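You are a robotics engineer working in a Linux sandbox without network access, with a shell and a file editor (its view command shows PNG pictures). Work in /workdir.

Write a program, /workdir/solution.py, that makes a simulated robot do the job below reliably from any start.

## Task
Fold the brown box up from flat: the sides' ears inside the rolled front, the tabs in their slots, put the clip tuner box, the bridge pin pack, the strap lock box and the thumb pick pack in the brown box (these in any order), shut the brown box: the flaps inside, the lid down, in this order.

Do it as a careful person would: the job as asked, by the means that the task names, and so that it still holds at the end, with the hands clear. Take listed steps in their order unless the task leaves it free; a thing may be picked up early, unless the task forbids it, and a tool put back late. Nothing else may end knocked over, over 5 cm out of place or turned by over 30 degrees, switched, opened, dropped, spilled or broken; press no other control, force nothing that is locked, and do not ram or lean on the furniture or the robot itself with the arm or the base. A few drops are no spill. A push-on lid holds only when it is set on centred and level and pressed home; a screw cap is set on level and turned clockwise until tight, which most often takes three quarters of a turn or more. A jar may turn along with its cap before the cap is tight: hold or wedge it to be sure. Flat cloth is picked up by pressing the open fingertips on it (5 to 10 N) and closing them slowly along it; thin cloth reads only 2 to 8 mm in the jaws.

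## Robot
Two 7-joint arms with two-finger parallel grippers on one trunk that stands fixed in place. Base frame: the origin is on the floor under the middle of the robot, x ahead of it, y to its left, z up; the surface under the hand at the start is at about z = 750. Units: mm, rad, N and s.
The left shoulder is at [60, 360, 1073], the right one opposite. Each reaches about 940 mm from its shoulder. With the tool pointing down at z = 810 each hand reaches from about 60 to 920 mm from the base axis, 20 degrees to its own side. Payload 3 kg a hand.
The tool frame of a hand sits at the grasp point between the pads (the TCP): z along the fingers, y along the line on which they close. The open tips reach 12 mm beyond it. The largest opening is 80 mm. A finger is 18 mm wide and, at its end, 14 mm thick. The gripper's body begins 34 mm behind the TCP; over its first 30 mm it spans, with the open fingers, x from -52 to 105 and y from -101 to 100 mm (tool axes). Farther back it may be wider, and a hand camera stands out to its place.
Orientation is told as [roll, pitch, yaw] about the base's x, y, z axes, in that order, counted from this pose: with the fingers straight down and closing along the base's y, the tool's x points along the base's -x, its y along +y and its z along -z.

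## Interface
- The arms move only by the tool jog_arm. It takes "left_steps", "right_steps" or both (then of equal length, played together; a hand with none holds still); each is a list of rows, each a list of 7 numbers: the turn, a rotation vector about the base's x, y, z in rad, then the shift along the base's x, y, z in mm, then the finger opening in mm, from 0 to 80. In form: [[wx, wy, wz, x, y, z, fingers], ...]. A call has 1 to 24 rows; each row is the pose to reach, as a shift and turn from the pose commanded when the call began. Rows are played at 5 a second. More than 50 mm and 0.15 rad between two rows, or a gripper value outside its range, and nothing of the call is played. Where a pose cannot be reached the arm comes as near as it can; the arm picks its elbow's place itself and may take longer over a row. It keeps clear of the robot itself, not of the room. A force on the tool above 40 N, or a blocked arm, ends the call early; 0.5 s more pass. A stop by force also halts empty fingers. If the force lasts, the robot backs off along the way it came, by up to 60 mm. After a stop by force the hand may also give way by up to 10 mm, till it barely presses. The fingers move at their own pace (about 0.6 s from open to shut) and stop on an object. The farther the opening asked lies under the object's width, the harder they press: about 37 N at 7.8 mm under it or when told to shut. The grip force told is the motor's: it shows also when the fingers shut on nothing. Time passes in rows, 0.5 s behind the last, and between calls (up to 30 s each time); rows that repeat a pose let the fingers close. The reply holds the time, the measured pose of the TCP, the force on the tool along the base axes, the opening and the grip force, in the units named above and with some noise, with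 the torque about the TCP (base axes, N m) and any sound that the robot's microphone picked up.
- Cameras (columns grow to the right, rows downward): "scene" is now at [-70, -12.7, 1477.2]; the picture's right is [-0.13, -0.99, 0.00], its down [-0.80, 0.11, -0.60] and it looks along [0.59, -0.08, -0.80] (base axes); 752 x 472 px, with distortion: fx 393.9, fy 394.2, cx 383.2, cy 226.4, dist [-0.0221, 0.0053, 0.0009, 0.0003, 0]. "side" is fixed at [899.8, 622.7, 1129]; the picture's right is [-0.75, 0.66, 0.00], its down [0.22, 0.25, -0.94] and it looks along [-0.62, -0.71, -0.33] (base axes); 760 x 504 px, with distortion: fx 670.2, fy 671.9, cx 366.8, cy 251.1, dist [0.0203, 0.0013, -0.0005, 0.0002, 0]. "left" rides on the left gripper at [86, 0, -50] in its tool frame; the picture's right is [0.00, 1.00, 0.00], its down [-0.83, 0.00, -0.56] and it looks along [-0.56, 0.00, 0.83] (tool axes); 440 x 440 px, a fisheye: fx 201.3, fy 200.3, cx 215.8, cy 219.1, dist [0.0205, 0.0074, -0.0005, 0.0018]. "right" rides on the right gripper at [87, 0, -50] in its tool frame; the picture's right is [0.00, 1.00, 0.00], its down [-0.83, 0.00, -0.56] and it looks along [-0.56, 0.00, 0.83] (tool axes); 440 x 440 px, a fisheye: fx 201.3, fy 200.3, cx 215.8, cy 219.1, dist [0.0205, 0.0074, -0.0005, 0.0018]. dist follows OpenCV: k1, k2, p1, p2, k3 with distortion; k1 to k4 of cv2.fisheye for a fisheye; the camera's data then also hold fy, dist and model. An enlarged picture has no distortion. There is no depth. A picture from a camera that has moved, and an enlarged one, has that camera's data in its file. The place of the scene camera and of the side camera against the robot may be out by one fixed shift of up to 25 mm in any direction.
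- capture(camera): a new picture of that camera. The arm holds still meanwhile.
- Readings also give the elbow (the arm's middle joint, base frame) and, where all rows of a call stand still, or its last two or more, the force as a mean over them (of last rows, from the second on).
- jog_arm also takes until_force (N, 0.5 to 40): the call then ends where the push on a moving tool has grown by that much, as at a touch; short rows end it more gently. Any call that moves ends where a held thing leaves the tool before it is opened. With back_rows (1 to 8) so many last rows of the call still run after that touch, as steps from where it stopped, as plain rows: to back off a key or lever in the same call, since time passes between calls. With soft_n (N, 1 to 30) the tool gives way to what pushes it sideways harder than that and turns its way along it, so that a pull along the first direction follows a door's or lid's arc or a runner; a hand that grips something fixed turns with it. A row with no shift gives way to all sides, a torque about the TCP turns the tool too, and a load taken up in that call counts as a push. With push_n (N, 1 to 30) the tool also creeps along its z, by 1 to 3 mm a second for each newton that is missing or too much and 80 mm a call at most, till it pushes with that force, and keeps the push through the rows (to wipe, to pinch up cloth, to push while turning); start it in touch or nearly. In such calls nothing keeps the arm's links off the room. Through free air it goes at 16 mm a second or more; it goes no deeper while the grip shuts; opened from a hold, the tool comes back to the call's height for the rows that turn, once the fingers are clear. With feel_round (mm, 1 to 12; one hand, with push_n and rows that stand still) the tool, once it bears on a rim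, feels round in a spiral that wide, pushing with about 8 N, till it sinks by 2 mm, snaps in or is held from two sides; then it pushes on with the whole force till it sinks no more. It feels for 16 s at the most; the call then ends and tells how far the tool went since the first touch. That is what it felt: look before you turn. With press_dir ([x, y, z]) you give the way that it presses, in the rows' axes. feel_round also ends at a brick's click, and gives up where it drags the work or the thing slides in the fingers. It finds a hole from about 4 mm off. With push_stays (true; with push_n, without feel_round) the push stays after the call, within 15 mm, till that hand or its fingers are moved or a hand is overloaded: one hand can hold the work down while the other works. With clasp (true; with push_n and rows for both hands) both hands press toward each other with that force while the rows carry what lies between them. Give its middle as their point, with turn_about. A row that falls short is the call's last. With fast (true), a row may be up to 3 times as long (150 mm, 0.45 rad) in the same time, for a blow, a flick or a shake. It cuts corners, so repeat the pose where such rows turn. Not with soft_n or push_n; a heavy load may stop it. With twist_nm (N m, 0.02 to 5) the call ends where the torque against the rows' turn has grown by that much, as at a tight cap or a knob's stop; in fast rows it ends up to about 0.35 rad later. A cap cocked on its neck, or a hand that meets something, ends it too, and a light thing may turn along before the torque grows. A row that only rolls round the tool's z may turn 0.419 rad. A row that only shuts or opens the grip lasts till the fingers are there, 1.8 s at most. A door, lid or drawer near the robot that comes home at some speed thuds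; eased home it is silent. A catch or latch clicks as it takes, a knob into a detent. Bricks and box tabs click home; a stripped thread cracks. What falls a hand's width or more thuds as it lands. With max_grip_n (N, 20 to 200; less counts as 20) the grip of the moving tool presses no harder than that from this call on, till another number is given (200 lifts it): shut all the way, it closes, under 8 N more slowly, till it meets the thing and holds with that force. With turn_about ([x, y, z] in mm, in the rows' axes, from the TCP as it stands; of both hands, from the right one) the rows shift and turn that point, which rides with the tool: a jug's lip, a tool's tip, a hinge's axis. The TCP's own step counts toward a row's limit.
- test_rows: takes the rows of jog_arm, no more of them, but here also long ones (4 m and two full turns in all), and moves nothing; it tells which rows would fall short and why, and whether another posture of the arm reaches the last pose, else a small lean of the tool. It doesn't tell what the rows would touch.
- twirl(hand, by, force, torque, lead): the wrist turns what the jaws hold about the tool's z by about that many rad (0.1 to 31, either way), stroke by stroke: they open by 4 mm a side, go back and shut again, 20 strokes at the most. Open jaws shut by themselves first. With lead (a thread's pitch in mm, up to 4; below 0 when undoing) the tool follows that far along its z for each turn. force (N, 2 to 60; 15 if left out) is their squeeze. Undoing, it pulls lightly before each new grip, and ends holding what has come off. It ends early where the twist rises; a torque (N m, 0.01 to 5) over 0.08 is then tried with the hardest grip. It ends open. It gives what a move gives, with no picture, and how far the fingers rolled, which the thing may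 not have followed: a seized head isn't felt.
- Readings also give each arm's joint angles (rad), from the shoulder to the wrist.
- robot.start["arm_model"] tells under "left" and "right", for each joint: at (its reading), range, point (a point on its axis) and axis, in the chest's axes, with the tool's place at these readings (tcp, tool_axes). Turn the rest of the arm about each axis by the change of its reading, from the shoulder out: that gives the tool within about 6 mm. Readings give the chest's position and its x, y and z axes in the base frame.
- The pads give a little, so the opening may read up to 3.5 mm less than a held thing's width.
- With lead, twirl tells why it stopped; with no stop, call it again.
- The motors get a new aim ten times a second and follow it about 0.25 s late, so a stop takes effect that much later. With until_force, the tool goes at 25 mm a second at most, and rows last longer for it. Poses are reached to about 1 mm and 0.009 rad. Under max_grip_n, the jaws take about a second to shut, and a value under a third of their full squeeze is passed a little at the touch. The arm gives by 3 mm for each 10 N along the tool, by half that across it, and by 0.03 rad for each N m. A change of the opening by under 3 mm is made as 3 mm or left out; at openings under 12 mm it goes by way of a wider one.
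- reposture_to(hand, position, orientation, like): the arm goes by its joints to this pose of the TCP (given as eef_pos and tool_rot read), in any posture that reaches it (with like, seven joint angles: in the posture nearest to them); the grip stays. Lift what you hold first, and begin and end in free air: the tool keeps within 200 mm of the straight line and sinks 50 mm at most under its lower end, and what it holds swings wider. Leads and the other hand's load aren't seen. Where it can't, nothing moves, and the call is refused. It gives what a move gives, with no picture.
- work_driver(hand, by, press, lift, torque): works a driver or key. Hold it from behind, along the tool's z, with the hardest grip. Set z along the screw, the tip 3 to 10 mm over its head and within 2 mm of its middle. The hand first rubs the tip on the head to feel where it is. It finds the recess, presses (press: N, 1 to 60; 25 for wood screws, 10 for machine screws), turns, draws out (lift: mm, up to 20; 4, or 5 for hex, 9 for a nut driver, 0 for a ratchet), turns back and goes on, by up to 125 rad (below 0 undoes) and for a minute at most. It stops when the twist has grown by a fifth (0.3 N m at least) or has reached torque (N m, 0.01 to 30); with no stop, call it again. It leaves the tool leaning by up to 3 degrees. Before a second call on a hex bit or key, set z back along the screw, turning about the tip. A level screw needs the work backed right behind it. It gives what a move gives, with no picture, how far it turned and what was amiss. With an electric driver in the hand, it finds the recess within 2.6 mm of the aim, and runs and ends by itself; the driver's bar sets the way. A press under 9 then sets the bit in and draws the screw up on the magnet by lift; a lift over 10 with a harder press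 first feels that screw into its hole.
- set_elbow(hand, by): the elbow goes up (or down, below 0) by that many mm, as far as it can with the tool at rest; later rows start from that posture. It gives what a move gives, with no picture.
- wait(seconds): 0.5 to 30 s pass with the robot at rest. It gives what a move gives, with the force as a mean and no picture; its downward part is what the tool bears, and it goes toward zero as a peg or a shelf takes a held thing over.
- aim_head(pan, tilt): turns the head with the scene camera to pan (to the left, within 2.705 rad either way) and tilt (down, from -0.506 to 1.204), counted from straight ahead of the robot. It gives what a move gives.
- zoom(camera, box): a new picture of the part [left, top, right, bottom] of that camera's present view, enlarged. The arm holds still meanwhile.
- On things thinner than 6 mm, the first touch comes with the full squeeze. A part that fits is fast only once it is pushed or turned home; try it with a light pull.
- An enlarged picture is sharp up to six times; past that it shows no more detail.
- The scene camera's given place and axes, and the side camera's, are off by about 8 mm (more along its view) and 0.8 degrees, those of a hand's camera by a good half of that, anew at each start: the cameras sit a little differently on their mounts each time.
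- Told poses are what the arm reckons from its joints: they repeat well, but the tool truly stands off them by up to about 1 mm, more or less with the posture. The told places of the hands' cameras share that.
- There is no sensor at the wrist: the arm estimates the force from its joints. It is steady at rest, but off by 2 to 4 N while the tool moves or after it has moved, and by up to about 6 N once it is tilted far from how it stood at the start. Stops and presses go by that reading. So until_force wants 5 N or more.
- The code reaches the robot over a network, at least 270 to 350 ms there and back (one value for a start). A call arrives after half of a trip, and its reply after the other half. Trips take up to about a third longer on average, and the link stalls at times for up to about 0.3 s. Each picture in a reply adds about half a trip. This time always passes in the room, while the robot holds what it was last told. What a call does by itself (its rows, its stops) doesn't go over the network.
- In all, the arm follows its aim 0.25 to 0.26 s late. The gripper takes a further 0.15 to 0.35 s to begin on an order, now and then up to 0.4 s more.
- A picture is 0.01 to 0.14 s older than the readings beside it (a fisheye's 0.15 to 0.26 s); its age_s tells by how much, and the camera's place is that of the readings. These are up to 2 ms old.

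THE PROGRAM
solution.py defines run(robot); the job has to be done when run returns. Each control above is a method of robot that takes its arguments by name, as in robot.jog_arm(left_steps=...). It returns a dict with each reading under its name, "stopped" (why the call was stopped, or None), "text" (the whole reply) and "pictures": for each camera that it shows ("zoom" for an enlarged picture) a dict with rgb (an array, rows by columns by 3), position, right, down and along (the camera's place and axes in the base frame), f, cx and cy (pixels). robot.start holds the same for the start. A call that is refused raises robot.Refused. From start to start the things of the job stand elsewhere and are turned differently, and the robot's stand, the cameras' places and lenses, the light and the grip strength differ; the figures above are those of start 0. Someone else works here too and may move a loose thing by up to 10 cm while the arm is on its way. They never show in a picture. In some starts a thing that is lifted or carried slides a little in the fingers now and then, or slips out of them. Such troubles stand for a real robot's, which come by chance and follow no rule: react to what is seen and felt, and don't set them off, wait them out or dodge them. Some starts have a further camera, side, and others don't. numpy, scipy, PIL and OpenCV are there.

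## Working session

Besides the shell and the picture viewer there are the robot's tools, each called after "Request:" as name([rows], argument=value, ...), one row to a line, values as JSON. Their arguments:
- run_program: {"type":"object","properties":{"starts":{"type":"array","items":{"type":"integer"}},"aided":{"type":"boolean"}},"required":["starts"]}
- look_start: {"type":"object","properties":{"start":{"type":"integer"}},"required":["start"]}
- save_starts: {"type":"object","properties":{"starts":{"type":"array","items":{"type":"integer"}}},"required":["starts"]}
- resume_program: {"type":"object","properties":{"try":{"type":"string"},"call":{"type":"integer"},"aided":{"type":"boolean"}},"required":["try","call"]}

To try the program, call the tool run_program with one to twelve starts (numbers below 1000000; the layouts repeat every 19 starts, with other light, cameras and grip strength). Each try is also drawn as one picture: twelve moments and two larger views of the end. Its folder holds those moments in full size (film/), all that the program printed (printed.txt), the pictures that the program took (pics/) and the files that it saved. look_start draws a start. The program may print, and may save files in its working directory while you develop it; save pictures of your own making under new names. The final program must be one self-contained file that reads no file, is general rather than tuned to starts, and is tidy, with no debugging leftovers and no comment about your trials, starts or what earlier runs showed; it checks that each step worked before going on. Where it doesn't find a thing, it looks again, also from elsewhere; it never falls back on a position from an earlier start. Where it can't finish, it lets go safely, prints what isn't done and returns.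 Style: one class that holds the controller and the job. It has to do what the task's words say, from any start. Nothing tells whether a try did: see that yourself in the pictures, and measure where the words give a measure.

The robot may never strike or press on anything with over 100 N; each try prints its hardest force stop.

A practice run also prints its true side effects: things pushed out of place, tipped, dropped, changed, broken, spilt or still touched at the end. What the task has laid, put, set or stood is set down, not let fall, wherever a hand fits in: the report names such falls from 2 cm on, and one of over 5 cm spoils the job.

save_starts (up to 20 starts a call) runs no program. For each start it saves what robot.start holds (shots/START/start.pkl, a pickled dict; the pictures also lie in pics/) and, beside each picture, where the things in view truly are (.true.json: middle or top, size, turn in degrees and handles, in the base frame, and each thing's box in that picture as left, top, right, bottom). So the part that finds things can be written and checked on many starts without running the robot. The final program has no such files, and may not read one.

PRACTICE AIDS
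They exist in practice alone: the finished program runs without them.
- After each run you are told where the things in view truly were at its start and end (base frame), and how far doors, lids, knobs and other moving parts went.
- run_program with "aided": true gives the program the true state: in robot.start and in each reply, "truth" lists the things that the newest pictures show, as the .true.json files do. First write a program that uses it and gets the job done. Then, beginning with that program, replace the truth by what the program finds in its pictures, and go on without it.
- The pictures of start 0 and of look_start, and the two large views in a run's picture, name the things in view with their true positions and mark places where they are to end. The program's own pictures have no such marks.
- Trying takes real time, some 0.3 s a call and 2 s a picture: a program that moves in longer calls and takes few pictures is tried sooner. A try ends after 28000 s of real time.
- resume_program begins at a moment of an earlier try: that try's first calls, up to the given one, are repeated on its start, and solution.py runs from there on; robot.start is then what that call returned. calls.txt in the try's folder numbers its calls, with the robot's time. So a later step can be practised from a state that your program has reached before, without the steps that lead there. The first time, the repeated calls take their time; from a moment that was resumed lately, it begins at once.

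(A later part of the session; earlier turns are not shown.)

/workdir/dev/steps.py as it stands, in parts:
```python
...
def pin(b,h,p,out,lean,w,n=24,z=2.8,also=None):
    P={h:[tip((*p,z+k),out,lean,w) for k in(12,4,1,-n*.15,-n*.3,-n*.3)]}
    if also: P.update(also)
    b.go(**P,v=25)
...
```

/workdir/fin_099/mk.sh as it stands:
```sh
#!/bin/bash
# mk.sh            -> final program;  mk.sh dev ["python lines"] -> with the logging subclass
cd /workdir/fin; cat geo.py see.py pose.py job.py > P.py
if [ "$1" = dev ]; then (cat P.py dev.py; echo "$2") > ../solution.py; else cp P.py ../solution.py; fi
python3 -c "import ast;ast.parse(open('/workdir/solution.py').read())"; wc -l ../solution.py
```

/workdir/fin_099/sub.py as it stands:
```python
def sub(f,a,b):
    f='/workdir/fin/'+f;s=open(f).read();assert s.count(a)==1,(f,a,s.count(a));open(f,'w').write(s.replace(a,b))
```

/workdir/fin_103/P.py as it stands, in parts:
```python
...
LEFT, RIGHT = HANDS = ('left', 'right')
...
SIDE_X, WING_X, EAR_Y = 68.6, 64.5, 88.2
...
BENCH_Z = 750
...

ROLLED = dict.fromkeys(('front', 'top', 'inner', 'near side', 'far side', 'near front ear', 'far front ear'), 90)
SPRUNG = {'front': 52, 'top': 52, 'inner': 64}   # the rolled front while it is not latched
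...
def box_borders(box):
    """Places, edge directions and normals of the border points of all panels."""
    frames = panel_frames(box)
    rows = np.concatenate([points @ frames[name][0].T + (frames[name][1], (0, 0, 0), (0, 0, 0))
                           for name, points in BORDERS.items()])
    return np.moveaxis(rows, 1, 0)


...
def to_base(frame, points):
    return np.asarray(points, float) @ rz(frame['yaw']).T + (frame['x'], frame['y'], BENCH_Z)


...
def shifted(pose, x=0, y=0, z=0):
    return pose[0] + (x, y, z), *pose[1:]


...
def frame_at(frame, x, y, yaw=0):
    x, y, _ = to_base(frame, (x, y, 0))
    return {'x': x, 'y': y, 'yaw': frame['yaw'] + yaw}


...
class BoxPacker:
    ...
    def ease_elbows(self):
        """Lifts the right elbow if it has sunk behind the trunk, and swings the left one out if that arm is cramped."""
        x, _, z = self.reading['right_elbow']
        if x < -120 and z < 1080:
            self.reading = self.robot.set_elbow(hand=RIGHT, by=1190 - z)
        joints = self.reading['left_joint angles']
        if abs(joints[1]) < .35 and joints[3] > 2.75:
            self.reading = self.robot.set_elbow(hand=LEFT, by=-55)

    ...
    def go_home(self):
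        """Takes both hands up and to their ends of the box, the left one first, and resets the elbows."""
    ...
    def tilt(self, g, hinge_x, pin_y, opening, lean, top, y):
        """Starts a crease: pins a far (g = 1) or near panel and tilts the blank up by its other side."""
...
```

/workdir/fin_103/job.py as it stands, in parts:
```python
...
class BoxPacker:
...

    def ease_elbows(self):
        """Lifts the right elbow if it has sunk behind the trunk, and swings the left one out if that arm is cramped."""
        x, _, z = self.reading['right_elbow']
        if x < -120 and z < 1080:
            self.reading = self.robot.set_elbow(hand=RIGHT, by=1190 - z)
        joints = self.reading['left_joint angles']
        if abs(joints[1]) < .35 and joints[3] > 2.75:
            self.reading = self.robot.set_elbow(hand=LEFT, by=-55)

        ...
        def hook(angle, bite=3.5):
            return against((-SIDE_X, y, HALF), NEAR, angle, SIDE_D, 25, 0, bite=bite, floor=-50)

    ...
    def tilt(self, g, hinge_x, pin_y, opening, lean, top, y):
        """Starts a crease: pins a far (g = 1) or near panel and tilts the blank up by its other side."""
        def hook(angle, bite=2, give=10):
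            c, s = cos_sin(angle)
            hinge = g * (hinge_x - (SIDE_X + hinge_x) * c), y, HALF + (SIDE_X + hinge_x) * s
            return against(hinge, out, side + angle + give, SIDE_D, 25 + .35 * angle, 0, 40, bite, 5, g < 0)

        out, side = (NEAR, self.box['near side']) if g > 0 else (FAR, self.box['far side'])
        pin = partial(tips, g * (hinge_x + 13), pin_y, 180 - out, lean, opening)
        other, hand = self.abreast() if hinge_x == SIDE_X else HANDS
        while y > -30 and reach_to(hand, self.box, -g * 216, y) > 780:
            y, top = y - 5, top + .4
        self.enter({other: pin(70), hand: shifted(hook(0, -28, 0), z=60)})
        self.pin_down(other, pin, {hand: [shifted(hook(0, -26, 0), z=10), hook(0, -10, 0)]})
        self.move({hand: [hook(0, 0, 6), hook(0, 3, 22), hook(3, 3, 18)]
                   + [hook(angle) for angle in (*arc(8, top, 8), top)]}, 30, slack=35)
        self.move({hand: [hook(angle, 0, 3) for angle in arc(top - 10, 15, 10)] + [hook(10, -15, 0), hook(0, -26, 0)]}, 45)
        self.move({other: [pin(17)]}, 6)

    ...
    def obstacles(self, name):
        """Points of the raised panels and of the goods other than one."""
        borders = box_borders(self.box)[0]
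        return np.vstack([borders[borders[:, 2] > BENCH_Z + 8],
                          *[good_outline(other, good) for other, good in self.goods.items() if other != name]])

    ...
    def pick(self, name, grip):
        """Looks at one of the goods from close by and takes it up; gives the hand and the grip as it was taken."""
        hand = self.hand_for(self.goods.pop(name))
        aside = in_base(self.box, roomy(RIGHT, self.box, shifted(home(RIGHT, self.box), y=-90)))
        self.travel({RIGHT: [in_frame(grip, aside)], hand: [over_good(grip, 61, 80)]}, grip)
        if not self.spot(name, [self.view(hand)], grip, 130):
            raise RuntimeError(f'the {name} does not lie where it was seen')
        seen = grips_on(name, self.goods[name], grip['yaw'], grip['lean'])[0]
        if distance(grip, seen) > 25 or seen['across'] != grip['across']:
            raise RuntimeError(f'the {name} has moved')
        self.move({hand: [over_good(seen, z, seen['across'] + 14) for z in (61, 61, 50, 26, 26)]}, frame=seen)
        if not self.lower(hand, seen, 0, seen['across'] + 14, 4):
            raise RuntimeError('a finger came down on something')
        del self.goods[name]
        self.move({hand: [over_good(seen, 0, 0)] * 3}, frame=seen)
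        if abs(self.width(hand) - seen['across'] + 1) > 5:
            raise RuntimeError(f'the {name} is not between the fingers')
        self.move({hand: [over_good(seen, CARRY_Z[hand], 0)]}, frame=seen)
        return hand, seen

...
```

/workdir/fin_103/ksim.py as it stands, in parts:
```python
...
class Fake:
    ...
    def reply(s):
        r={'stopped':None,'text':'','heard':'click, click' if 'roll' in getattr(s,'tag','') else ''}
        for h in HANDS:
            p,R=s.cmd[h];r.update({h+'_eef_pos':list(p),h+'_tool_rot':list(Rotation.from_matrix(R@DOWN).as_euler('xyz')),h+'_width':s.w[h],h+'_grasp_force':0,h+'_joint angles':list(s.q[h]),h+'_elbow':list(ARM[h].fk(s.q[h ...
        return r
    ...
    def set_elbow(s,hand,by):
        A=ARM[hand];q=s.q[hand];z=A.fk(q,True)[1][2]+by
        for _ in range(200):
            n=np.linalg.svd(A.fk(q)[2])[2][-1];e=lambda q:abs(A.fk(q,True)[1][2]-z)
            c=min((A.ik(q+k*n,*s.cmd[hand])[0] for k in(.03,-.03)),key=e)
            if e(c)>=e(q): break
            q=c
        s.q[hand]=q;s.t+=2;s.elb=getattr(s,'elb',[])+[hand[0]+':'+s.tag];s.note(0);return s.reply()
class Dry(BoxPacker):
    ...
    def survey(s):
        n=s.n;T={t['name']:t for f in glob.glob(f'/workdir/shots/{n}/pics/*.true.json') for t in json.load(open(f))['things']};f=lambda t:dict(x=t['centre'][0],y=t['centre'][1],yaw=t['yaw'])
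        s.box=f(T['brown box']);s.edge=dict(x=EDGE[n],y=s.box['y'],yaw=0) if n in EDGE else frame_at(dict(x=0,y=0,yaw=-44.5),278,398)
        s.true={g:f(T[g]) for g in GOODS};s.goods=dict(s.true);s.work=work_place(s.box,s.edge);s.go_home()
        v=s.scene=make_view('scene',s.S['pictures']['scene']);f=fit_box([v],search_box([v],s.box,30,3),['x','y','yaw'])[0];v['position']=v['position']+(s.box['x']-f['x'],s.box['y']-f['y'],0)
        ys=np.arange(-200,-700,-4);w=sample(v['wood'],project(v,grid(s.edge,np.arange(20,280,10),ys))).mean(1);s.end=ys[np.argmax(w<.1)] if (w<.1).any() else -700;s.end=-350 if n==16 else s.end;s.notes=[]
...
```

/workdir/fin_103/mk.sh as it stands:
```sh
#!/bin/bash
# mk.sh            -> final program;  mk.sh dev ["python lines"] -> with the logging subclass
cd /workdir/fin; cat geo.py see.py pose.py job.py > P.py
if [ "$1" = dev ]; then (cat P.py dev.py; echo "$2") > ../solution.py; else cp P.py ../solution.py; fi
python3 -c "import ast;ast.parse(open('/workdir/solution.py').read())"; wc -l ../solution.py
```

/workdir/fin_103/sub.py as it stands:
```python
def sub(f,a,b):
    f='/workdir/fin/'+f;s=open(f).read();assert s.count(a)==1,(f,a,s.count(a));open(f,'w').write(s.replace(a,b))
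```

```bash
cd /workdir/fin && grep -h 'elbow right' ../runs/103_start{100,105,112,95,97,104,110}/log.txt | cut -c1-140; cat > k1.py <<'E'
from ksim import *
import ksim
def trial(n,dx,dy,lift,yaw=2):
    j=Dry(n);j.survey();j.box.update(frame_at(j.work,dx,dy,yaw),**{'near side':44,'far side':50});j.go_home()
    r=j.robot;out=[]
    en=j.enter
    def enter(p):
        en(p);e=r.reply()['right_elbow'];out.append('enter e%s q%s'%(np.round(e).astype(int),np.round(r.q[RIGHT],1)))
        if lift and e[2]<lift: j.reading=r.set_elbow(RIGHT,lift-e[2]);out.append('-> e%s'%np.round(r.reply()['right_elbow']).astype(int))
    j.enter=enter
    r.tag='t';j.tilt(1,WING_X,240,60,5,65,72);d=r.stat['t']
    return f"{n} {j.box['x']:.0f},{j.box['y']:.0f} lift {lift}: "+' '.join(out)+f" r={d['r']} own={d['own'][:2]} arms={d['arms'][0]} err={d['err'][0]} sing={d['sing'][:2]} {getattr(r,'elb','')}"
for n in (12,5,0,9):
    for lift in (0,1200,1280,1340):
        print(trial(n,-5,0,lift))
E
python3 k1.py
```

```text
12 421,-74 lift 0: enter e[-216 -191 1120] q[-0.3 -1.3  1.9  2.6  1.6  0.8  0.2] r=(np.float64(0.11), 2, 'tilt1185') own=(147, 'r') arms=96 err=1 sing=(np.float64(0.59), 'r') 
12 421,-74 lift 1200: enter e[-216 -191 1120] q[-0.3 -1.3  1.9  2.6  1.6  0.8  0.2] -> e[-177 -175 1200] r=(np.float64(0.35), 4, 'enter814') own=(147, 'r') arms=96 err=1 sing=(np.float64(0.32), 'r') ['r:t']
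12 421,-74 lift 1280: enter e[-216 -191 1120] q[-0.3 -1.3  1.9  2.6  1.6  0.8  0.2] -> e[-106 -168 1279] r=(np.float64(0.35), 4, 'enter814') own=(147, 'r') arms=96 err=1 sing=(np.float64(-0.14), 'r') ['r:t']
12 421,-74 lift 1340: enter e[-216 -191 1120] q[-0.3 -1.3  1.9  2.6  1.6  0.8  0.2] -> e[ -12 -187 1340] r=(np.float64(0.25), 4, 'tilt1183') own=(131, 'r') arms=96 err=1 sing=(np.float64(-0.18), 'r') ['r:t']
5 371,-43 lift 0: enter e[-239 -230 1097] q[-0.2 -1.4  1.8  2.6  1.5  0.9  0.4] r=(np.float64(0.04), 2, 'tilt1185') own=(135, 'r') arms=96 err=1 sing=(np.float64(0.68), 'r') 
5 371,-43 lift 1200: enter e[-239 -230 1097] q[-0.2 -1.4  1.8  2.6  1.5  0.9  0.4] -> e[-198 -206 1200] r=(np.float64(0.3), 2, 'enter814') own=(135, 'r') arms=96 err=1 sing=(np.float64(0.33), 'r') ['r:t']
5 371,-43 lift 1280: enter e[-239 -230 1097] q[-0.2 -1.4  1.8  2.6  1.5  0.9  0.4] -> e[-128 -192 1280] r=(np.float64(0.3), 2, 'enter814') own=(135, 'r') arms=96 err=1 sing=(np.float64(0.04), 'r') ['r:t']
5 371,-43 lift 1340: enter e[-239 -230 1097] q[-0.2 -1.4  1.8  2.6  1.5  0.9  0.4] -> e[ -36 -198 1340] r=(np.float64(0.3), 2, 'enter814') own=(135, 'r') arms=96 err=1 sing=(np.float64(-0.06), 'r') ['r:t']
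0 460,-114 lift 0: enter e[-190 -161 1141] q[-0.4 -1.3  1.9  2.7  1.7  0.7  0. ] r=(np.float64(0.16), 2, 'tilt1185') own=(143, 'r') arms=96 err=1 sing=(np.float64(0.55), 'r') 
0 460,-114 lift 1200: enter e[-190 -161 1141] q[-0.4 -1.3  1.9  2.7  1.7  0.7  0. ] -> e[-159 -152 1199] r=(np.float64(0.34), 4, 'enter814') own=(143, 'r') arms=96 err=1 sing=(np.float64(0.38), 'r') ['r:t']
0 460,-114 lift 1280: enter e[-190 -161 1141] q[-0.4 -1.3  1.9  2.7  1.7  0.7  0. ] -> e[ -83 -151 1279] r=(np.float64(0.34), 4, 'enter814') own=(143, 'r') arms=96 err=1 sing=(np.float64(0.09), 'r') ['r:t']
0 460,-114 lift 1340: enter e[-190 -161 1141] q[-0.4 -1.3  1.9  2.7  1.7  0.7  0. ] -> e[  11 -179 1340] r=(np.float64(0.22), 4, 'tilt1183') own=(120, 'r') arms=96 err=1 sing=(np.float64(-0.31), 'r') ['r:t']
9 562,-49 lift 0: enter e[-103  -80 1113] q[-0.8 -1.4  1.9  2.3  1.6  0.8 -0. ] r=(np.float64(0.13), 2, 'tilt1185') own=(257, 'r') arms=96 err=1 sing=(np.float64(0.55), 'r') 
9 562,-49 lift 1200: enter e[-103  -80 1113] q[-0.8 -1.4  1.9  2.3  1.6  0.8 -0. ] -> e[ -57  -83 1200] r=(np.float64(0.36), 2, 'enter814') own=(257, 'r') arms=96 err=1 sing=(np.float64(0.24), 'r') ['r:t']
9 562,-49 lift 1280: enter e[-103  -80 1113] q[-0.8 -1.4  1.9  2.3  1.6  0.8 -0. ] -> e[  23 -109 1279] r=(np.float64(0.36), 2, 'enter814') own=(251, 'r') arms=96 err=1 sing=(np.float64(-0.14), 'r') ['r:t']
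9 562,-49 lift 1340: enter e[-103  -80 1113] q[-0.8 -1.4  1.9  2.3  1.6  0.8 -0. ] -> e[ 159 -200 1340] r=(np.float64(0.01), 7, 'tilt1185') own=(231, 'r') arms=96 err=1 sing=(np.float64(-0.13), 'r') ['r:t']
```

```bash
cd /workdir/fin && python3 show.py 103 113 -p trouble | grep -v -E 'out of reach|^     l\[( 80|109|110| 9[67]) ' | cut -c1-220
```

```text
== 103_start113
 20.0 at(125,-227,-5.5) err(1.1,0.5,0.3) q0.97 F3,4 
  edge 266.9 -0.2 work(427,-85) 4
MARK #11 survey
  park tpp from(75,462,-24) to(93,543,6) lean0
  spot tpp True 130 0.83 at(75,464,67) err(3.0,-0.1,-0.5) 
  TROUBLE the thumb pick pack is not between the fingers
     l[ 75 464  18] w0.0 F[0 1 0] q[-0.9  0.8  1.   2.3 -1.3  0.7  0.6] r[  40 -280  192] w80.0 F[-1  0  1] q[-1.4 -0.5  1.   2.7  0.7  0.8 -2.4]
  shot 1 trouble fl=0 [-1. -1.  1.] 0.0
 57.0 at(125,-227,-5.5) moved(-0,0,0.0) err(1.0,0.6,0.3) q0.95 F3,4 
  park ctb from(-22,-261,6) to(11,-269,-18) lean4
  spot ctb True 130 0.84 at(-21,-262,97) err(0.5,-1.1,1.5) 
 86.2 at(125,-227,-5.5) moved(0,-0,-0.0) err(1.0,0.4,0.3) q0.96 F3,3 
  park bpp from(-81,471,6) to(127,506,-5) lean8
  spot bpp True 130 0.80 at(-82,474,97) err(1.0,-0.1,1.5) 
 119.5 at(125,-227,-5.5) moved(0,0,0.0) err(1.0,0.5,0.3) q0.97 F4,4 
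  ! 130.8 skim:1096 stopped in row 7 (right hand): the force on the tool passed its limit at 40 N (the reading
     l[  3 392 192] w80.0 F[0 0 0] q[-1.3  0.8  1.8  2.6 -1.   1.  -0.4] r[   0 -217   12] w60.0 F[1 1 2] q[-2.3 -0.4  2.4  2.8  1.4  0.3 -2.8]
  TROUBLE stopped in row 7 (right hand): the force on the tool passed its limit at 40 N (t
     l[  3 392 192] w80.0 F[0 0 0] q[-1.3  0.8  1.8  2.6 -1.   1.  -0.4] r[   0 -217   12] w60.0 F[1 1 2] q[-2.3 -0.4  2.4  2.8  1.4  0.3 -2.8]
  shot 2 trouble fr=-0 to=-0 in=0 li=0 fl=0 fs=-0 ffe=-0 ns=-0 nfe=-0 [-1. -0.  1.] 0.0
 140.8 at(125,-227,-5.5) moved(0,0,-0.1) err(1.0,0.6,0.3) q0.95 F3,3 
  skim 0.6
 163.5 at(139,-88,-5.6) moved(1,-1,-0.0) err(0.7,-0.2,0.2) q0.98 F3,14  r-0.1/14N
  contacts (71.3, 336) (80.8, -162)
  skim 1.2 0.0
 185.4 at(93,-88,-0.2) moved(3,-2,-0.2) err(0.9,-0.2,-0.4) q0.97 F12,11  l-0.6/10N r-0.3/10N #89 bring the blank to the
 208.1 at(95,-89,-0.3) moved(1,-0,-0.1) err(1.4,0.3,-0.5) ns=31 q0.99 F26,5  l-0.5/24N #99 near side 44
 227.2 at(154,-89,0.6) moved(-6,1,0.9) err(1.0,-0.6,-0.5) q0.99 F3,2  #109 push the blank back
     l[86 29 20] w80.0 F[-2  5 20] q[-0.2  1.3  1.2  1.7 -1.1  1.2 -1.8] r[-38  61 118] w0.0 F[-6 -1  0] q[-0.4 -1.7  1.9  2.6  1.8  0.8  0.1]
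 253.1 at(154,-88,0.6) moved(0,0,-0.0) err(1.0,-0.5,-0.6) fs=12 q0.76 F21,6 q2=-1.72 l-0.7/16N #121 far side 16
 277.5 at(153,-88,0.7) moved(-1,0,0.1) err(-0.2,-0.4,-0.5) fs=47 q0.76 F6,23  r-0.7/22N #133 far side 50
  shot 3 trouble ba=-2 li=10 fl=0 fw=36 fbe=0 ns=53 nw=0 nbe=1 [32.  0. 60.] 1.0
 312.5 at(156,-89,1.0) moved(3,-1,0.4) err(1.0,-0.3,-0.1) fw=10/12 q1.01 F22,3 q2=-1.72 l-0.3/20N
  shot 4 trouble ba=-2 li=7 fl=0 fw=37 fbe=0 ns=47 nw=0 nbe=1 [28. -0. 57.] 1.0
 343.1 at(157,-90,0.9) moved(0,-0,-0.1) err(0.3,-0.6,-0.3) fw=11/13 q1.00 F23,2 q2=-1.72 l-0.1/20N
 370.5 at(158,-91,1.5) moved(1,-1,0.6) err(0.5,-0.7,-0.7) fw=15/18 q0.98 F25,4  l-0.3/23N #175 far wing 18
  ! 381.2 enter:815 elbow left -55 -> [233.1, 469.0, 1327.0]
     l[-78 225  82] w60.0 F[0 1 0] q[-1.   0.6  1.4  2.8 -1.3  0.6  1.6] r[136  62  79] w0.0 F[-1 -1  1] q[-1.8 -1.1  2.   1.6  1.1  1.6 -0. ]
 395.9 at(157,-91,1.3) moved(-1,-0,-0.2) err(0.9,-0.1,0.1) nw=17 q0.96 F34,4  l+0.2/30N #187 near wing 18
 432.8 at(162,-90,1.9) moved(5,1,0.7) err(0.8,-0.2,-0.2) fw=93/92 nw=89 q0.96 F23,18  l-0.3/22N r-0.3/17N #204 near wing and
 472.0 at(165,-91,2.8) moved(2,-1,0.9) err(0.1,-0.1,-0.4) fs=81 ns=81 q0.86 F23,27  l-0.5/21N r-1.1/26N #220 near side and
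 499.5 at(165,-92,2.8) moved(0,-1,-0.0) err(0.3,-0.7,-0.4) ffe=82/80 nfe=84/82 q0.92 F19,3  l-0.2/18N #230 near front ea
 528.3 at(164,-93,2.4) moved(-1,-1,-0.4) err(0.6,-2.2,0.2) fr=19/18 q0.88 F4,25  r+0.3/23N #244 front 18
  ! 556.2 latch:1322 stopped in row 2 (right hand): the held thing left the tool; the commanded pose is now the
     l[ 71 135 117] w29.6 F[-1  1 -1] q[-0.8  1.   1.3  2.3 -1.2  0.6 -0.3] r[ -1 -71  41] w26.4 F[ 0 -2  1] q[-1.3 -0.8  2.   2.5  1.3  0.8 -0.4]
  ! 563.8 press:1320 heard: click, click
 578.0 at(166,-75,2.4) moved(3,1,0.0) err(0.9,-1.5,0.3) fr=90/89 to=90/90 in=90/89 q0.90 F3,6  #266 roll the front in 52,5
 614.1 at(160,-88,-0.1) moved(0,1,-0.1) err(0.9,-2.0,-0.2) fbe=84 nbe=85 q0.85 F5,5  #282 near back ear
  shot 5 flap fr=90 to=90 in=91 li=3 fl=0 fs=89 fw=92 ffe=90 ns=89 nfe=90 [ -1. -12.  66.] 0.0
  flap True [2.9 6.4 5.9]
 654.3 at(167,-97,-0.8) moved(-6,-8,-0.8) err(1.2,-6.6,0.0) fl=61/61 q0.76 F3,4  #302 flap 62
  spot ctb True 130 0.86 at(-52,-395,65) err(0.4,3.1,-0.5) 
  spot ctb True 80 0.83 at(-24,-36,-1) err(1.5,-2.6,-1.5) 
 683.3 at(167,-100,-0.7) moved(-0,-4,0.1) err(0.7,-5.2,0.1) q0.83 F4,3  #320 pack the clip tuner bo
  spot bpp True 130 0.82 at(128,366,80) err(1.7,-0.0,1.5) 
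  TROUBLE a finger came down on something
     l[129 365  30] w68.8 F[-1  2  1] q[-0.8  0.8  0.9  2.2 -1.1  0.7  0.7] r[  40 -280  192] w80.0 F[ 1 -2  0] q[-1.3 -0.6  1.3  2.6  0.8  0.9 -2.2]
  shot 6 trouble fl=61 fw=92 [-1.  5.  2.] 0.0
 702.7 at(167,-100,-0.6) moved(0,0,0.1) err(1.0,-4.8,0.2) q0.82 F4,4 
  spot bpp True 130 0.82 at(130,366,80) err(2.7,-0.0,1.5) 
  TROUBLE a finger came down on something
     l[129 366  30] w68.8 F[0 1 2] q[-0.8  0.7  0.9  2.2 -1.   0.6  0.7] r[  40 -280  191] w80.0 F[0 0 0] q[-1.3 -0.6  1.3  2.6  0.8  0.9 -2.2]
  shot 7 trouble fl=61 fw=92 [-1.  5.  2.] 0.0
 721.0 at(167,-99,-0.6) moved(0,0,0.0) err(1.1,-4.4,0.2) q0.84 F3,2 
  spot bpp True 130 0.81 at(130,365,79) err(2.7,-0.0,0.0) 
  TROUBLE a finger came down on something
     l[130 365  30] w68.8 F[0 2 2] q[-0.9  0.9  1.   2.2 -1.2  0.8  0.8] r[  40 -280  192] w80.0 F[ 1 -1  1] q[-1.3 -0.6  1.3  2.6  0.8  0.9 -2.2]
  shot 8 trouble fl=61 fw=92 [-1.  4.  2.] 0.0
 738.6 at(167,-100,-0.7) moved(0,-1,-0.1) err(1.1,-5.2,0.2) q0.81 F4,2 
  spot bpp True 130 0.81 at(129,366,79) err(2.7,-0.0,0.0) 
  TROUBLE a finger came down on something
     l[129 366  30] w68.8 F[ 0  2 -1] q[-0.9  0.9  1.   2.2 -1.2  0.8  0.7] r[  40 -280  192] w80.0 F[ 1 -1  0] q[-1.3 -0.7  1.3  2.6  0.8  0.9 -2.2]
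  shot 9 trouble fl=61 fw=92 [-1.  5.  2.] 0.0
 755.6 at(167,-100,-0.6) moved(-0,-0,0.1) err(0.9,-5.2,0.3) q0.85 F3,2 
  spot bpp True 130 0.81 at(128,367,77) err(0.7,1.0,-1.5) 
  spot ctb True 80 0.83 at(-23,-34,1) err(2.3,-0.7,1.0) 
  spot bpp True 80 0.87 at(41,-29,91) err(3.8,-0.7,1.0) 
 784.8 at(168,-102,-0.9) moved(1,-2,-0.4) err(1.8,-3.1,-0.1) q0.92 F2,3  #387 pack the bridge pin pa
  spot tpp True 130 0.82 at(75,415,63) err(2.3,-0.2,0.5) 
  spot ctb True 80 0.84 at(-23,-31,-0) err(3.2,-1.1,-0.5) 
  spot bpp True 80 0.86 at(42,-27,90) err(4.7,-0.6,-0.5) 
  spot tpp True 80 0.89 at(-30,39,90) err(2.2,1.4,-0.5) 
 813.8 at(168,-104,-1.0) moved(0,-2,-0.0) err(1.9,-4.7,-0.1) q0.85 F4,3  #403 pack the thumb pick pa
  spot slb True 130 0.84 at(85,-377,76) err(-0.0,0.4,1.0) 
  spot ctb True 80 0.79 at(-25,-33,-0) err(0.8,-3.7,-0.5) 
  spot bpp True 80 0.86 at(40,-28,91) err(3.3,-2.2,0.0) 
  spot tpp True 80 0.87 at(-32,39,90) err(0.8,-0.2,-0.5) 
  spot slb True 80 0.80 at(28,43,3) err(3.3,0.3,2.5) 
 843.7 at(168,-104,-1.0) moved(-0,0,-0.0) err(1.8,-4.5,-0.1) q0.87 F3,4  #420 pack the strap lock bo
 882.4 at(170,-98,-1.0) moved(2,6,-0.0) err(-0.2,0.2,-0.2) ba=35 q0.61 F7,11  #437 raise the lid 30
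 924.7 at(173,-104,-0.8) moved(3,-7,0.3) err(0.7,0.6,0.1) ba=90 li=86/94 fl=89/86 q0.88 F4,4  #457 swing the lid over 90,
 930.7 at(172,-104,-1.0) moved(-1,1,-0.2) err(-0.1,1.2,-0.1) ba=91/88 li=90/94 fl=89/86 q0.96 F2,1  #463 press the lid down
  shot 10 end fr=89 to=88 in=91 li=94 fl=86 fs=90 ffe=90 nfe=90 [ 0. -1.  1.] 0.0
END 938.7 95
```

View /tmp/v.png

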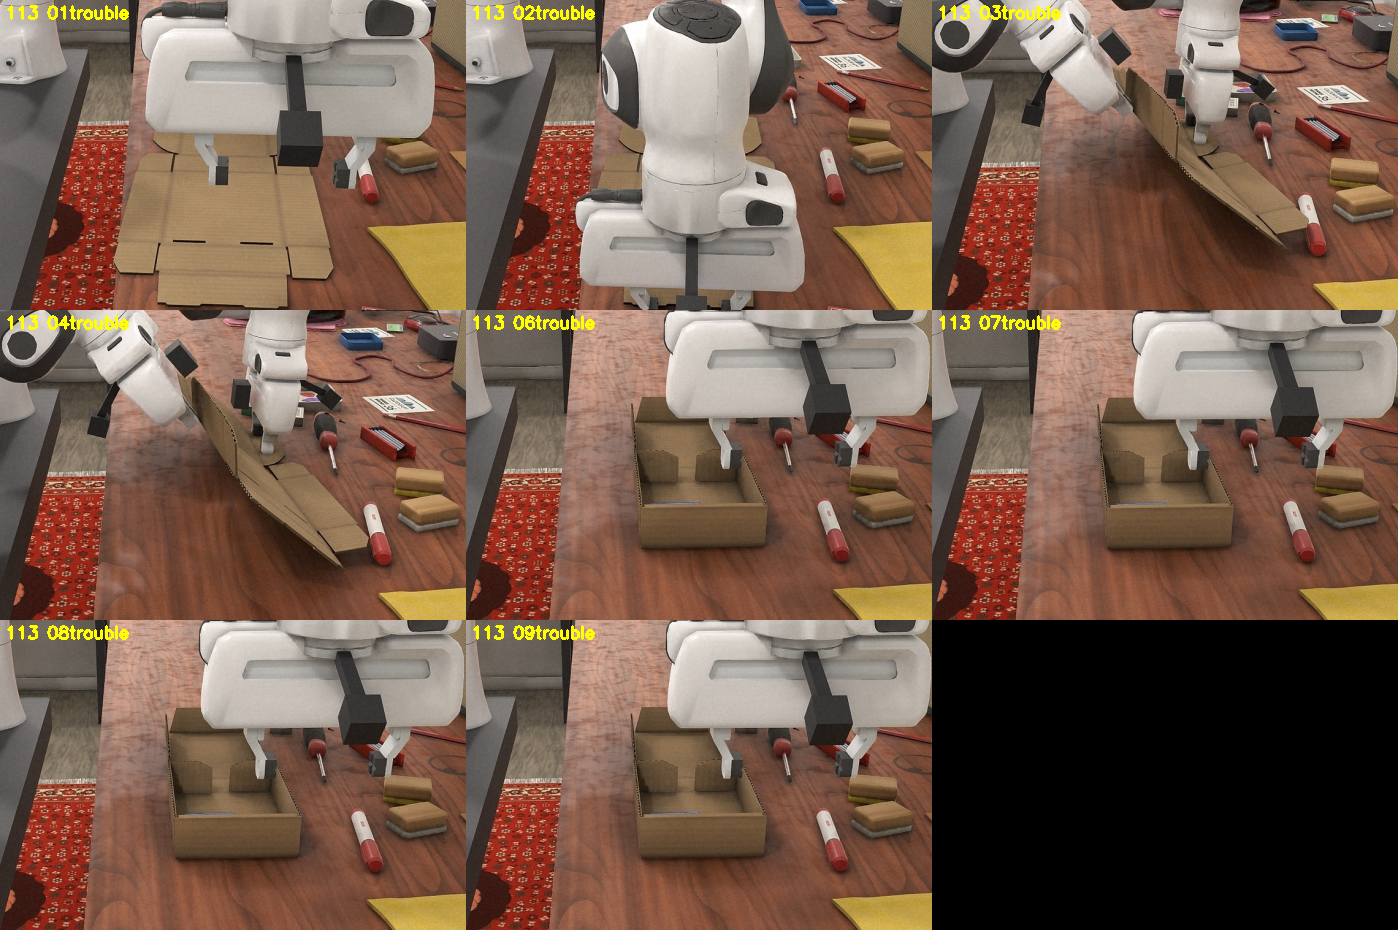

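```bash
cd /workdir/runs/103_start113 && grep -n -E 'capture' calls.txt | sed -n '1,200p' | awk '{print $1,$2,$3,$4,$5}' | tr '\n' ';' | cut -c1-1500; echo; ls pics | wc -l; ls pics | tail -70 | head -40 | tr '\n' ' '; sed -n 320,335p calls.txt | cut -c1-200
```

```text
1:1 0.3 s capture ;3:3 4.6 s capture ;4:4 5.5 s capture ;9:9 20.3 s capture ;10:10 21.3 s capture ;13:13 39.1 s capture ;24:24 57.3 s capture ;25:25 57.9 s capture ;27:27 65.7 s capture ;39:39 86.5 s capture ;40:40 87.1 s capture ;42:42 96.5 s capture ;54:54 119.8 s capture ;55:55 120.5 s capture ;66:66 141.2 s capture ;67:67 141.8 s capture ;76:76 163.8 s capture ;77:77 164.4 s capture ;87:87 185.8 s capture ;88:88 186.4 s capture ;97:97 208.5 s capture ;98:98 209.1 s capture ;107:107 227.6 s capture ;108:108 228.2 s capture ;119:119 253.4 s capture ;120:120 254.1 s capture ;131:131 277.9 s capture ;132:132 278.6 s capture ;147:147 312.9 s capture ;148:148 313.6 s capture ;162:162 343.4 s capture ;163:163 344.1 s capture ;173:173 370.8 s capture ;174:174 371.5 s capture ;185:185 396.3 s capture ;186:186 396.9 s capture ;202:202 433.1 s capture ;203:203 433.8 s capture ;218:218 472.4 s capture ;219:219 473.0 s capture ;228:228 500.0 s capture ;229:229 500.6 s capture ;242:242 528.7 s capture ;243:243 529.4 s capture ;264:264 578.4 s capture ;265:265 579.6 s capture ;280:280 614.4 s capture ;281:281 615.1 s capture ;300:300 654.6 s capture ;301:301 655.2 s capture ;304:304 659.3 s capture ;313:313 676.8 s capture ;318:318 683.7 s capture ;319:319 684.3 s capture ;322:322 688.5 s capture ;332:332 703.1 s capture ;333:333 703.8 s capture ;335:335 706.5 s capture ;345:345 721.3 s capture ;346:346 722.1 s capture ;348:348 724.9 s capture ;357:357 739.0 s capture ;358:358 739.7 s c

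196
369_left.json 369_left.png 373_zoom.json 373_zoom.png 379_left.json 379_left.png 380_right.json 380_right.png 382_left.json 382_left.png 386_zoom.json 386_zoom.png 393_left.json 393_left.png 394_right.json 394_right.png 396_left.json 396_left.png 400_zoom.json 400_zoom.png 405_left.json 405_left.png 406_right.json 406_right.png 408_left.json 408_left.png 412_zoom.json 412_zoom.png 417_left.json 417_left.png 418_right.json 418_right.png 421_left.json 421_left.png 431_left.json 431_left.png 434_left.json 434_left.png 435_right.json 435_right.png 320 686.3 s wait
321 688.1 s jog_arm
322 688.5 s capture
323 690.8 s jog_arm
324 692.8 s jog_arm
325 694.2 s jog_arm
326 694.6 s zoom
327 696.5 s jog_arm
328 698.2 s jog_arm
329 699.8 s jog_arm
330 701.7 s jog_arm
331 702.7 s reposture_to
332 703.1 s capture
333 703.8 s capture
334 706.0 s jog_arm
335 706.5 s capture
```

```bash
cd /workdir/runs/103_start113 && python3 -c "
import cv2,numpy as np
ims=[cv2.resize(cv2.imread('pics/'+f),None,fx=1.5,fy=1.5) for f in ('369_left.png','379_left.png')]
cv2.imwrite('/tmp/v.png',np.hstack(ims))"; sed -n 322,326p calls.txt; grep -n -A3 'until' printed.txt | head
```

```text
322 688.5 s capture
323 690.8 s jog_arm
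324 692.8 s jog_arm
325 694.2 s jog_arm
326 694.6 s zoom
```

View /tmp/v.png

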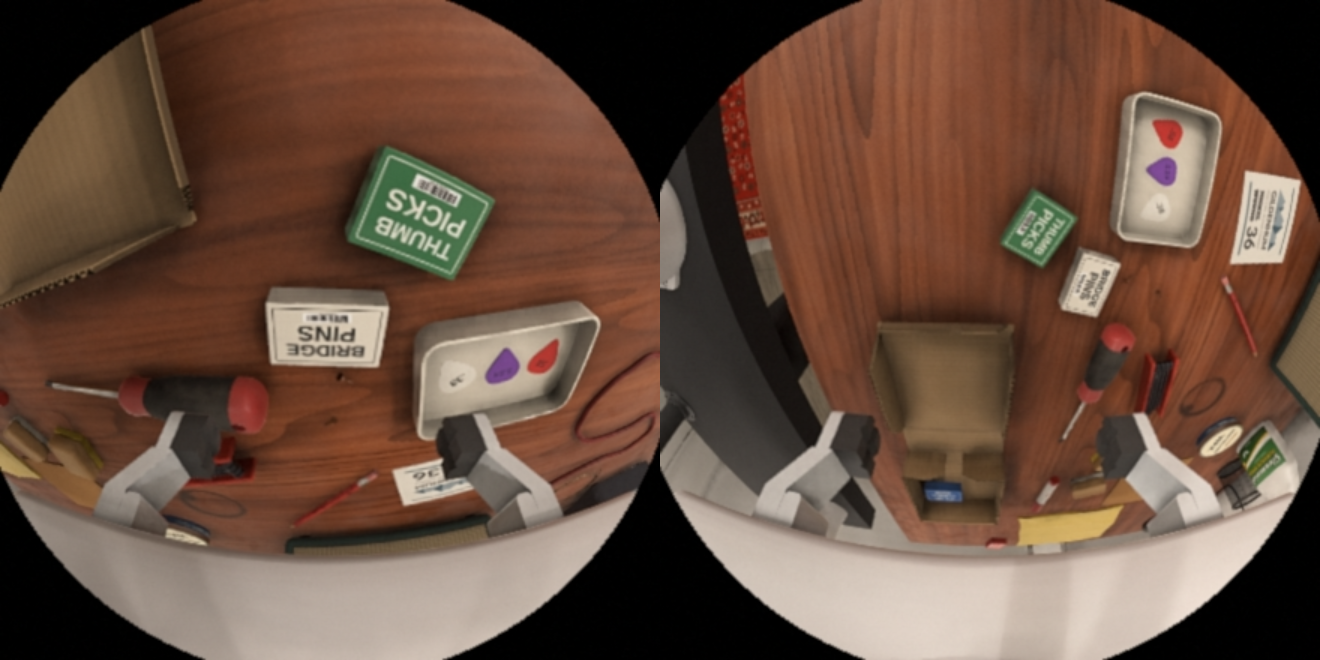

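```bash
cd /workdir/fin && python3 show.py 103 110 -p trouble | sed -n '/near front ea/,/near back/p' | cut -c1-220; python3 show.py 103 -p NONE -g 'q0\.[0-6]|roll the front|click' | cut -c1-160
```

```text
 333.6 at(101,-52,2.4) moved(0,0,0.0) err(-0.4,0.8,0.3) ffe=83/78 nfe=83/83 q0.83 F20,3  l+0.1/19N #147 near front ea
 362.9 at(103,-53,2.5) moved(2,-1,0.1) err(0.1,0.1,0.3) fr=18/17 q0.86 F5,26  r-0.5/24N #162 front 18
  ! 390.4 latch:1322 stopped in row 4 (right hand): the held thing left the tool; the commanded pose is now the
     l[ 70 135 116] w29.7 F[ 1  0 -1] q[-0.8  1.   1.2  2.3 -1.1  0.6 -0.4] r[  0 -71  41] w25.8 F[2 0 0] q[-1.4 -0.9  2.   2.4  1.3  0.8 -0.4]
  ! 398.2 press:1320 stopped in row 12 (right hand): the held thing left the tool; the commanded pose is now th
     l[ 70 135 116] w29.7 F[ 2  0 -1] q[-0.8  1.   1.2  2.3 -1.1  0.6 -0.4] r[  1 -72  22] w10.6 F[ 0 -2  2] q[-1.4 -1.   2.1  2.3  1.4  0.8 -0.4]
  ! 404.5 press:1320 stopped in row 13 (right hand): the held thing left the tool; the commanded pose is now th
     l[ 70 135 116] w29.7 F[ 1  0 -1] q[-0.8  1.   1.2  2.3 -1.1  0.6 -0.4] r[  0 -72  21] w9.0 F[ 1 -3 -1] q[-1.4 -1.   2.1  2.3  1.4  0.8 -0.4]
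 430.5 at(102,-38,1.9) moved(-0,-2,-0.6) err(-0.5,0.4,-0.2) fr=50/52 to=49/39 in=62/69 q0.78 F3,9 
  ! 440.4 roll_front:1307 stopped in row 11 (right hand): the force on the tool passed its limit at 43 N (the readin
     l[72 49 37] w2.5 F[1 5 0] q[-0.6  1.2  1.1  2.1 -1.3  0.7 -0.3] r[  3 -89  70] w44.2 F[ 0 -3  7] q[-1.4 -0.7  2.   2.4  1.5  0.9 -0.6]
  TROUBLE stopped in row 11 (right hand): the force on the tool passed its limit at 43 N (
     l[72 49 37] w2.5 F[1 5 0] q[-0.6  1.2  1.1  2.1 -1.3  0.7 -0.3] r[  3 -89  70] w44.2 F[ 0 -3  7] q[-1.4 -0.7  2.   2.4  1.5  0.9 -0.6]
  shot 1 trouble fr=56 to=87 in=18 ba=2 fs=90 ffe=88 fbe=-25 ns=82 nfe=92 [3. 4. 2.] 0.0
 452.2 at(102,-27,1.5) moved(1,10,-0.4) err(-0.4,-7.5,-0.6) fr=50/45 to=50/56 in=63/23 q0.71 F6,8 
  ! 478.3 press:1320 heard: click, click
 491.3 at(103,-12,2.2) moved(1,-1,0.7) err(1.5,0.2,0.1) fr=90/89 to=90/90 in=90/89 q0.84 F3,3  #218 roll the front in 52,5
 527.6 at(99,-52,0.2) moved(-1,1,0.2) err(1.0,1.1,0.0) fbe=84 nbe=86 q0.85 F4,3  #235 near back ear
== 103_start95
  ! 497.6 press:1320 heard: click, click
 510.9 at(159,-103,3.5) moved(3,-1,0.1) err(2.4,0.3,0.3) fr=90/89 to=90/89 in=90/90 q0.91 F3,4  #238 roll the front in 52,5
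== 103_start97
  ! 508.2 press:1320 heard: click, click
 521.2 at(164,-97,5.5) moved(3,-2,1.1) err(3.4,-0.8,0.4) fr=90/89 to=90/90 in=90/90 q0.84 F2,5  #247 roll the front in 52,5
== 103_start99
  ! 659.3 press:1320 heard: click, click
 672.7 at(164,-73,3.1) moved(1,-1,-0.0) err(0.5,-0.7,0.1) fr=90/89 to=90/90 in=90/90 q0.73 F3,5  #309 roll the front in 52,5
 748.7 at(173,-86,-0.4) moved(-2,-2,-0.4) err(0.7,-1.2,-0.4) fl=62/61 q0.67 F3,3  #345 flap 62
 811.9 at(173,-91,-0.5) moved(0,-0,0.0) err(-0.1,-5.9,-0.4) q0.67 F2,2  #377 pack the thumb pick pa
 845.4 at(173,-91,-0.5) moved(0,-0,-0.0) err(-0.1,-6.1,-0.4) q0.66 F2,3  #394 pack the strap lock bo
 877.3 at(173,-91,-0.5) moved(0,0,0.0) err(0.2,-5.9,-0.4) q0.67 F2,4 
 910.3 at(173,-94,-0.2) moved(-0,-4,0.3) err(0.9,-4.4,-0.2) q0.67 F2,3  #425 pack the clip tuner bo
== 103_start100
  ! 458.9 press:1320 heard: click, click
 471.9 at(163,-27,3.9) moved(1,-1,0.6) err(1.1,0.1,0.7) fr=90/89 to=90/89 in=90/90 q0.79 F4,6  #215 roll the front in 52,5
== 103_start104
  ! 400.2 press:1320 heard: click, click
 414.7 at(106,-35,1.5) moved(1,1,0.2) err(2.2,-2.3,0.2) fr=90/89 to=90/86 in=90/93 q0.76 F3,5  #180 roll the front in 52,5
 723.3 at(99,-51,-1.2) moved(0,-0,0.1) err(1.7,2.5,-0.4) ba=94/88 li=85/92 fl=89/88 q0.69 F2,3  #343 press the lid down
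== 103_start105
 360.0 at(166,-45,5.4) moved(3,-1,1.1) err(-0.2,-1.0,0.4) fs=81/81 ns=84 q0.69 F21,25  l+0.9/20N r+0.2/23N #162 near side and
 393.6 at(166,-45,5.2) moved(-0,-0,-0.1) err(-0.4,-1.4,0.3) ffe=83/80 nfe=83/82 q0.67 F20,2  l+1.1/20N #173 near front ea
  ! 466.2 press:1320 heard: click, click
 479.6 at(164,-29,6.6) moved(-1,-3,0.9) err(0.2,-1.7,0.6) fr=90/89 to=90/90 in=90/90 q0.78 F2,8  #209 roll the front in 52,5
== 103_start106
 281.5 at(144,-116,0.1) moved(1,1,-0.5) err(0.8,-0.7,-0.0) fs=14 q0.64 F19,7  l-0.4/15N #140 far side 16
 310.7 at(143,-116,0.0) moved(-1,-0,-0.0) err(1.1,-0.8,-0.1) fs=49/48 q0.64 F5,24  r+0.1/23N #153 far side 50
  ! 543.3 press:1320 heard: click, click
 555.6 at(150,-104,3.8) moved(-0,-0,0.9) err(1.2,-2.0,0.7) fr=90/89 to=90/88 in=90/92 q0.80 F2,7  #265 roll the front in 52,5
 841.4 at(149,-130,0.1) moved(2,6,0.4) err(0.5,-1.4,-0.0) ba=30 q0.68 F6,10  #423 raise the lid 30
== 103_start107

== 103_start108
  ! 494.0 press:1320 heard: click, click
 506.9 at(159,-88,2.9) moved(3,-0,0.2) err(1.1,-0.2,-0.1) fr=90/89 to=90/90 in=90/89 q0.88 F3,5  #237 roll the front in 52,5
== 103_start110
  ! 478.3 press:1320 heard: click, click
 491.3 at(103,-12,2.2) moved(1,-1,0.7) err(1.5,0.2,0.1) fr=90/89 to=90/90 in=90/89 q0.84 F3,3  #218 roll the front in 52,5
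== 103_start112
 197.2 at(157,-41,-0.1) moved(1,1,-0.5) err(0.7,1.1,-0.3) fs=14 q0.69 F22,9  l+0.1/20N #90 far side 16
 223.5 at(156,-41,0.2) moved(-1,0,0.3) err(-0.5,1.4,0.0) fs=48/48 q0.67 F4,23  r-0.5/21N #101 far side 50
  ! 449.8 press:1320 heard: click, click
 463.2 at(163,-28,1.5) moved(1,1,0.0) err(0.5,0.1,0.3) fr=90/89 to=90/89 in=90/90 q0.64 F4,5  #205 roll the front in 52,5
 751.4 at(196,-43,-0.1) moved(0,0,0.4) err(-1.3,-0.0,0.7) ba=33 q0.68 F11,12  #352 raise the lid 30
== 103_start113
  ! 563.8 press:1320 heard: click, click
 578.0 at(166,-75,2.4) moved(3,1,0.0) err(0.9,-1.5,0.3) fr=90/89 to=90/90 in=90/89 q0.90 F3,6  #266 roll the front in 52,5
 882.4 at(170,-98,-1.0) moved(2,6,-0.0) err(-0.2,0.2,-0.2) ba=35 q0.61 F7,11  #437 raise the lid 30
```

```bash
cd /workdir/fin && cat > e4.py <<'E'
from sub import sub
sub('job.py','''    def ease_elbows(self):
        """Lifts the right elbow if it has sunk behind the trunk, and swings the left one out if that arm is cramped."""
        x, _, z = self.reading['right_elbow']
        if x < -120 and z < 1080:
            self.reading = self.robot.set_elbow(hand=RIGHT, by=1190 - z)
''','''    def ease_elbows(self, lowest=1080):
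        """Lifts the right elbow if it has sunk behind the trunk, and swings the left one out if that arm is cramped."""
        x, _, z = self.reading['right_elbow']
        if x < -120 and z < lowest:
            self.reading = self.robot.set_elbow(hand=RIGHT, by=1190 - z)
''')
sub('job.py','''        self.enter({other: pin(70), hand: shifted(hook(0, -28, 0), z=60)})
''','''        self.enter({other: pin(70), hand: shifted(hook(0, -28, 0), z=60)})
        self.ease_elbows(1170)
''')
sub('job.py','''        """Points of the raised panels and of the goods other than one."""
        borders = box_borders(self.box)[0]
        return np.vstack([borders[borders[:, 2] > BENCH_Z + 8],
''','''        """Points of the raised panels, of the goods other than one and of what the fingers have come down on."""
        borders = box_borders(self.box)[0]
        return np.vstack([borders[borders[:, 2] > BENCH_Z + 8], *self.bumps,
''')
sub('job.py','''4):
            raise RuntimeError('a finger came down on something')''','''4):
            self.bumps += [to_base(seen, (0, side * (seen['across'] / 2 + 15), 0)) for side in (1, -1)]
            raise RuntimeError('a finger came down on something')''')
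E
python3 e4.py && ./mk.sh dev "Dev.STOP='roll'; Dev.SHOTS=('roll_front','latch','press'); Dev.achieve.__defaults__=(None,1)
_a=Dev.achieve
Dev.achieve=lambda s,w,d,st,e=None,n=1: _a(s,w,d,st,e,1)
Dev.shot.__defaults__=((0,-80,40),130)"
```

```text
1743 ../solution.py
```

Request:
resume_program(try="103_start110", call=162, aided=true)

```text
start 110: the program crashed; ended at 362 s after 0 calls; force stops 1, the hardest at 40 N; side effects: none; picture: runs/104_start110/film.png
truly, at the start (base frame, mm): brown box middle [527.0, -47.0, 751.0], turned 13.0 degrees; clip tuner box middle [432.0, -263.0, 759.0], turned -83.0 degrees; brown box inside top [527.0, -46.0, 753.0], turned 13.0 degrees; bridge pin pack middle [434.0, 388.0, 758.0], turned 17.0 degrees; strap lock box middle [591.0, -343.0, 759.0], turned -127.0 degrees; thumb pick pack middle [574.0, 342.0, 758.0], turned -75.0 degrees; brown box lid flap middle [453.0, 279.0, 751.0], turned to 0.0 degrees (shut 90.0, open 0.0); brown box lid middle [477.0, 175.0, 751.0], turned to 0.0 degrees (shut 90.0, open 0.0); brown box right lid wing middle [558.0, 197.0, 751.0], turned to 0.0 degrees (shut 90.0, open 0.0); brown box left lid wing middle [394.0, 160.0, 751.0], turned to 0.0 degrees (shut 90.0, open 0.0); cross screwdriver middle [695.0, 270.0, 765.0], turned -97.0 degrees; brown box back wall middle [501.0, 66.0, 751.0], turned to -0.0 degrees (shut 90.0, open 0.0); brown box right back ear middle [593.0, 87.0, 751.0], turned to 0.0 degrees (shut 90.0, open 0.0); brown box inner wall middle [566.0, -216.0, 751.0], turned to 0.0 degrees (shut 90.0, open 0.0); brown box wall top middle [560.0, -189.0, 751.0], turned to -0.0 degrees (shut 90.0, open 0.0); brown box right front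 ear middle [645.0, -141.0, 751.0], turned to -0.0 degrees (shut 90.0, open 0.0)
truly, at the end (base frame, mm): brown box middle [526.0, -50.0, 752.0], turned 11.0 degrees; clip tuner box middle [430.0, -305.0, 759.0], turned 179.0 degrees; brown box inside top [526.0, -48.0, 753.0], turned 11.0 degrees; bridge pin pack middle [434.0, 388.0, 758.0], turned 17.0 degrees; strap lock box middle [591.0, -343.0, 759.0], turned -127.0 degrees; thumb pick pack middle [574.0, 342.0, 758.0], turned -75.0 degrees; brown box inner wall middle [558.0, -220.0, 752.0], turned to -0.0 degrees (shut 90.0, open 0.0); brown box wall top middle [553.0, -192.0, 752.0], turned to 0.4 degrees (shut 90.0, open 0.0); brown box lid flap middle [465.0, 279.0, 752.0], turned to 0.1 degrees (shut 90.0, open 0.0); brown box left front ear middle [456.0, -183.0, 752.0], turned to 0.0 degrees (shut 90.0, open 0.0); brown box front wall middle [548.0, -165.0, 752.0], turned to -0.0 degrees (shut 90.0, open 0.0); brown box right lid wing middle [566.0, 193.0, 752.0], turned to 0.0 degrees (shut 90.0, open 0.0); brown box right front ear middle [640.0, -148.0, 752.0], turned to 0.0 degrees (shut 90.0, open 0.0); brown box lid middle [484.0, 175.0, 751.0], turned to 0.1 degrees (shut 90.0, open 0.0); cross screwdriver middle [695.0, 270.0, 765.0], turned -97.0 degrees; brown box left side middle [434.0, -67.0, 752.0], turned to -0.0 degrees (shut 90.0, open 0.0)
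truly, parts that move: brown box lid flap turns from 90 (shut) to 0 (open) degrees: 0 at the start, 0 to 0.1 on the way, 0.1 at the end; brown box lid turns from 90 (shut) to 0 (open) degrees: 0 at the start, -0.2 to 0.1 on the way, 0.1 at the end; brown box right lid wing turns from 90 (shut) to 0 (open) degrees: 0 at the start, -0.1 to 0.1 on the way, 0 at the end; brown box left lid wing turns from 90 (shut) to 0 (open) degrees: 0 at the start, -0.4 to 0.2 on the way, 0.2 at the end; brown box back wall turns from 90 (shut) to 0 (open) degrees: -0 at the start, -0.1 to 0.1 on the way, -0.1 at the end; brown box right back ear turns from 90 (shut) to 0 (open) degrees: 0 at the start, 0 to 0.1 on the way, 0.1 at the end; brown box inner wall turns from 90 (shut) to 0 (open) degrees: 0 at the start, 0 to 0 on the way, -0 at the end; brown box wall top turns from 90 (shut) to 0 (open) degrees: -0 at the start, -0 to 0.4 on the way, 0.4 at the end
Traceback (most recent call last):
  File "solution.py", line 1733, in run
    job = Dev(robot)
  File "solution.py", line 1610, in __init__
    H = pickle.load(open(f'/workdir/runs/{s.SRC}/state.pkl', 'rb')); aims = s.aims
                    ~~~~^^^^^^^^^^^^^^^^^^^^^^^^^^^^^^^^^^^^^^^^^^
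FileNotFoundError: [Errno 2] No such file or directory: '/workdir/runs/None/state.pkl'
```

```bash
cd /workdir/fin && python3 show.py - | cut -c1-220
```

```text
== 104_start110
```

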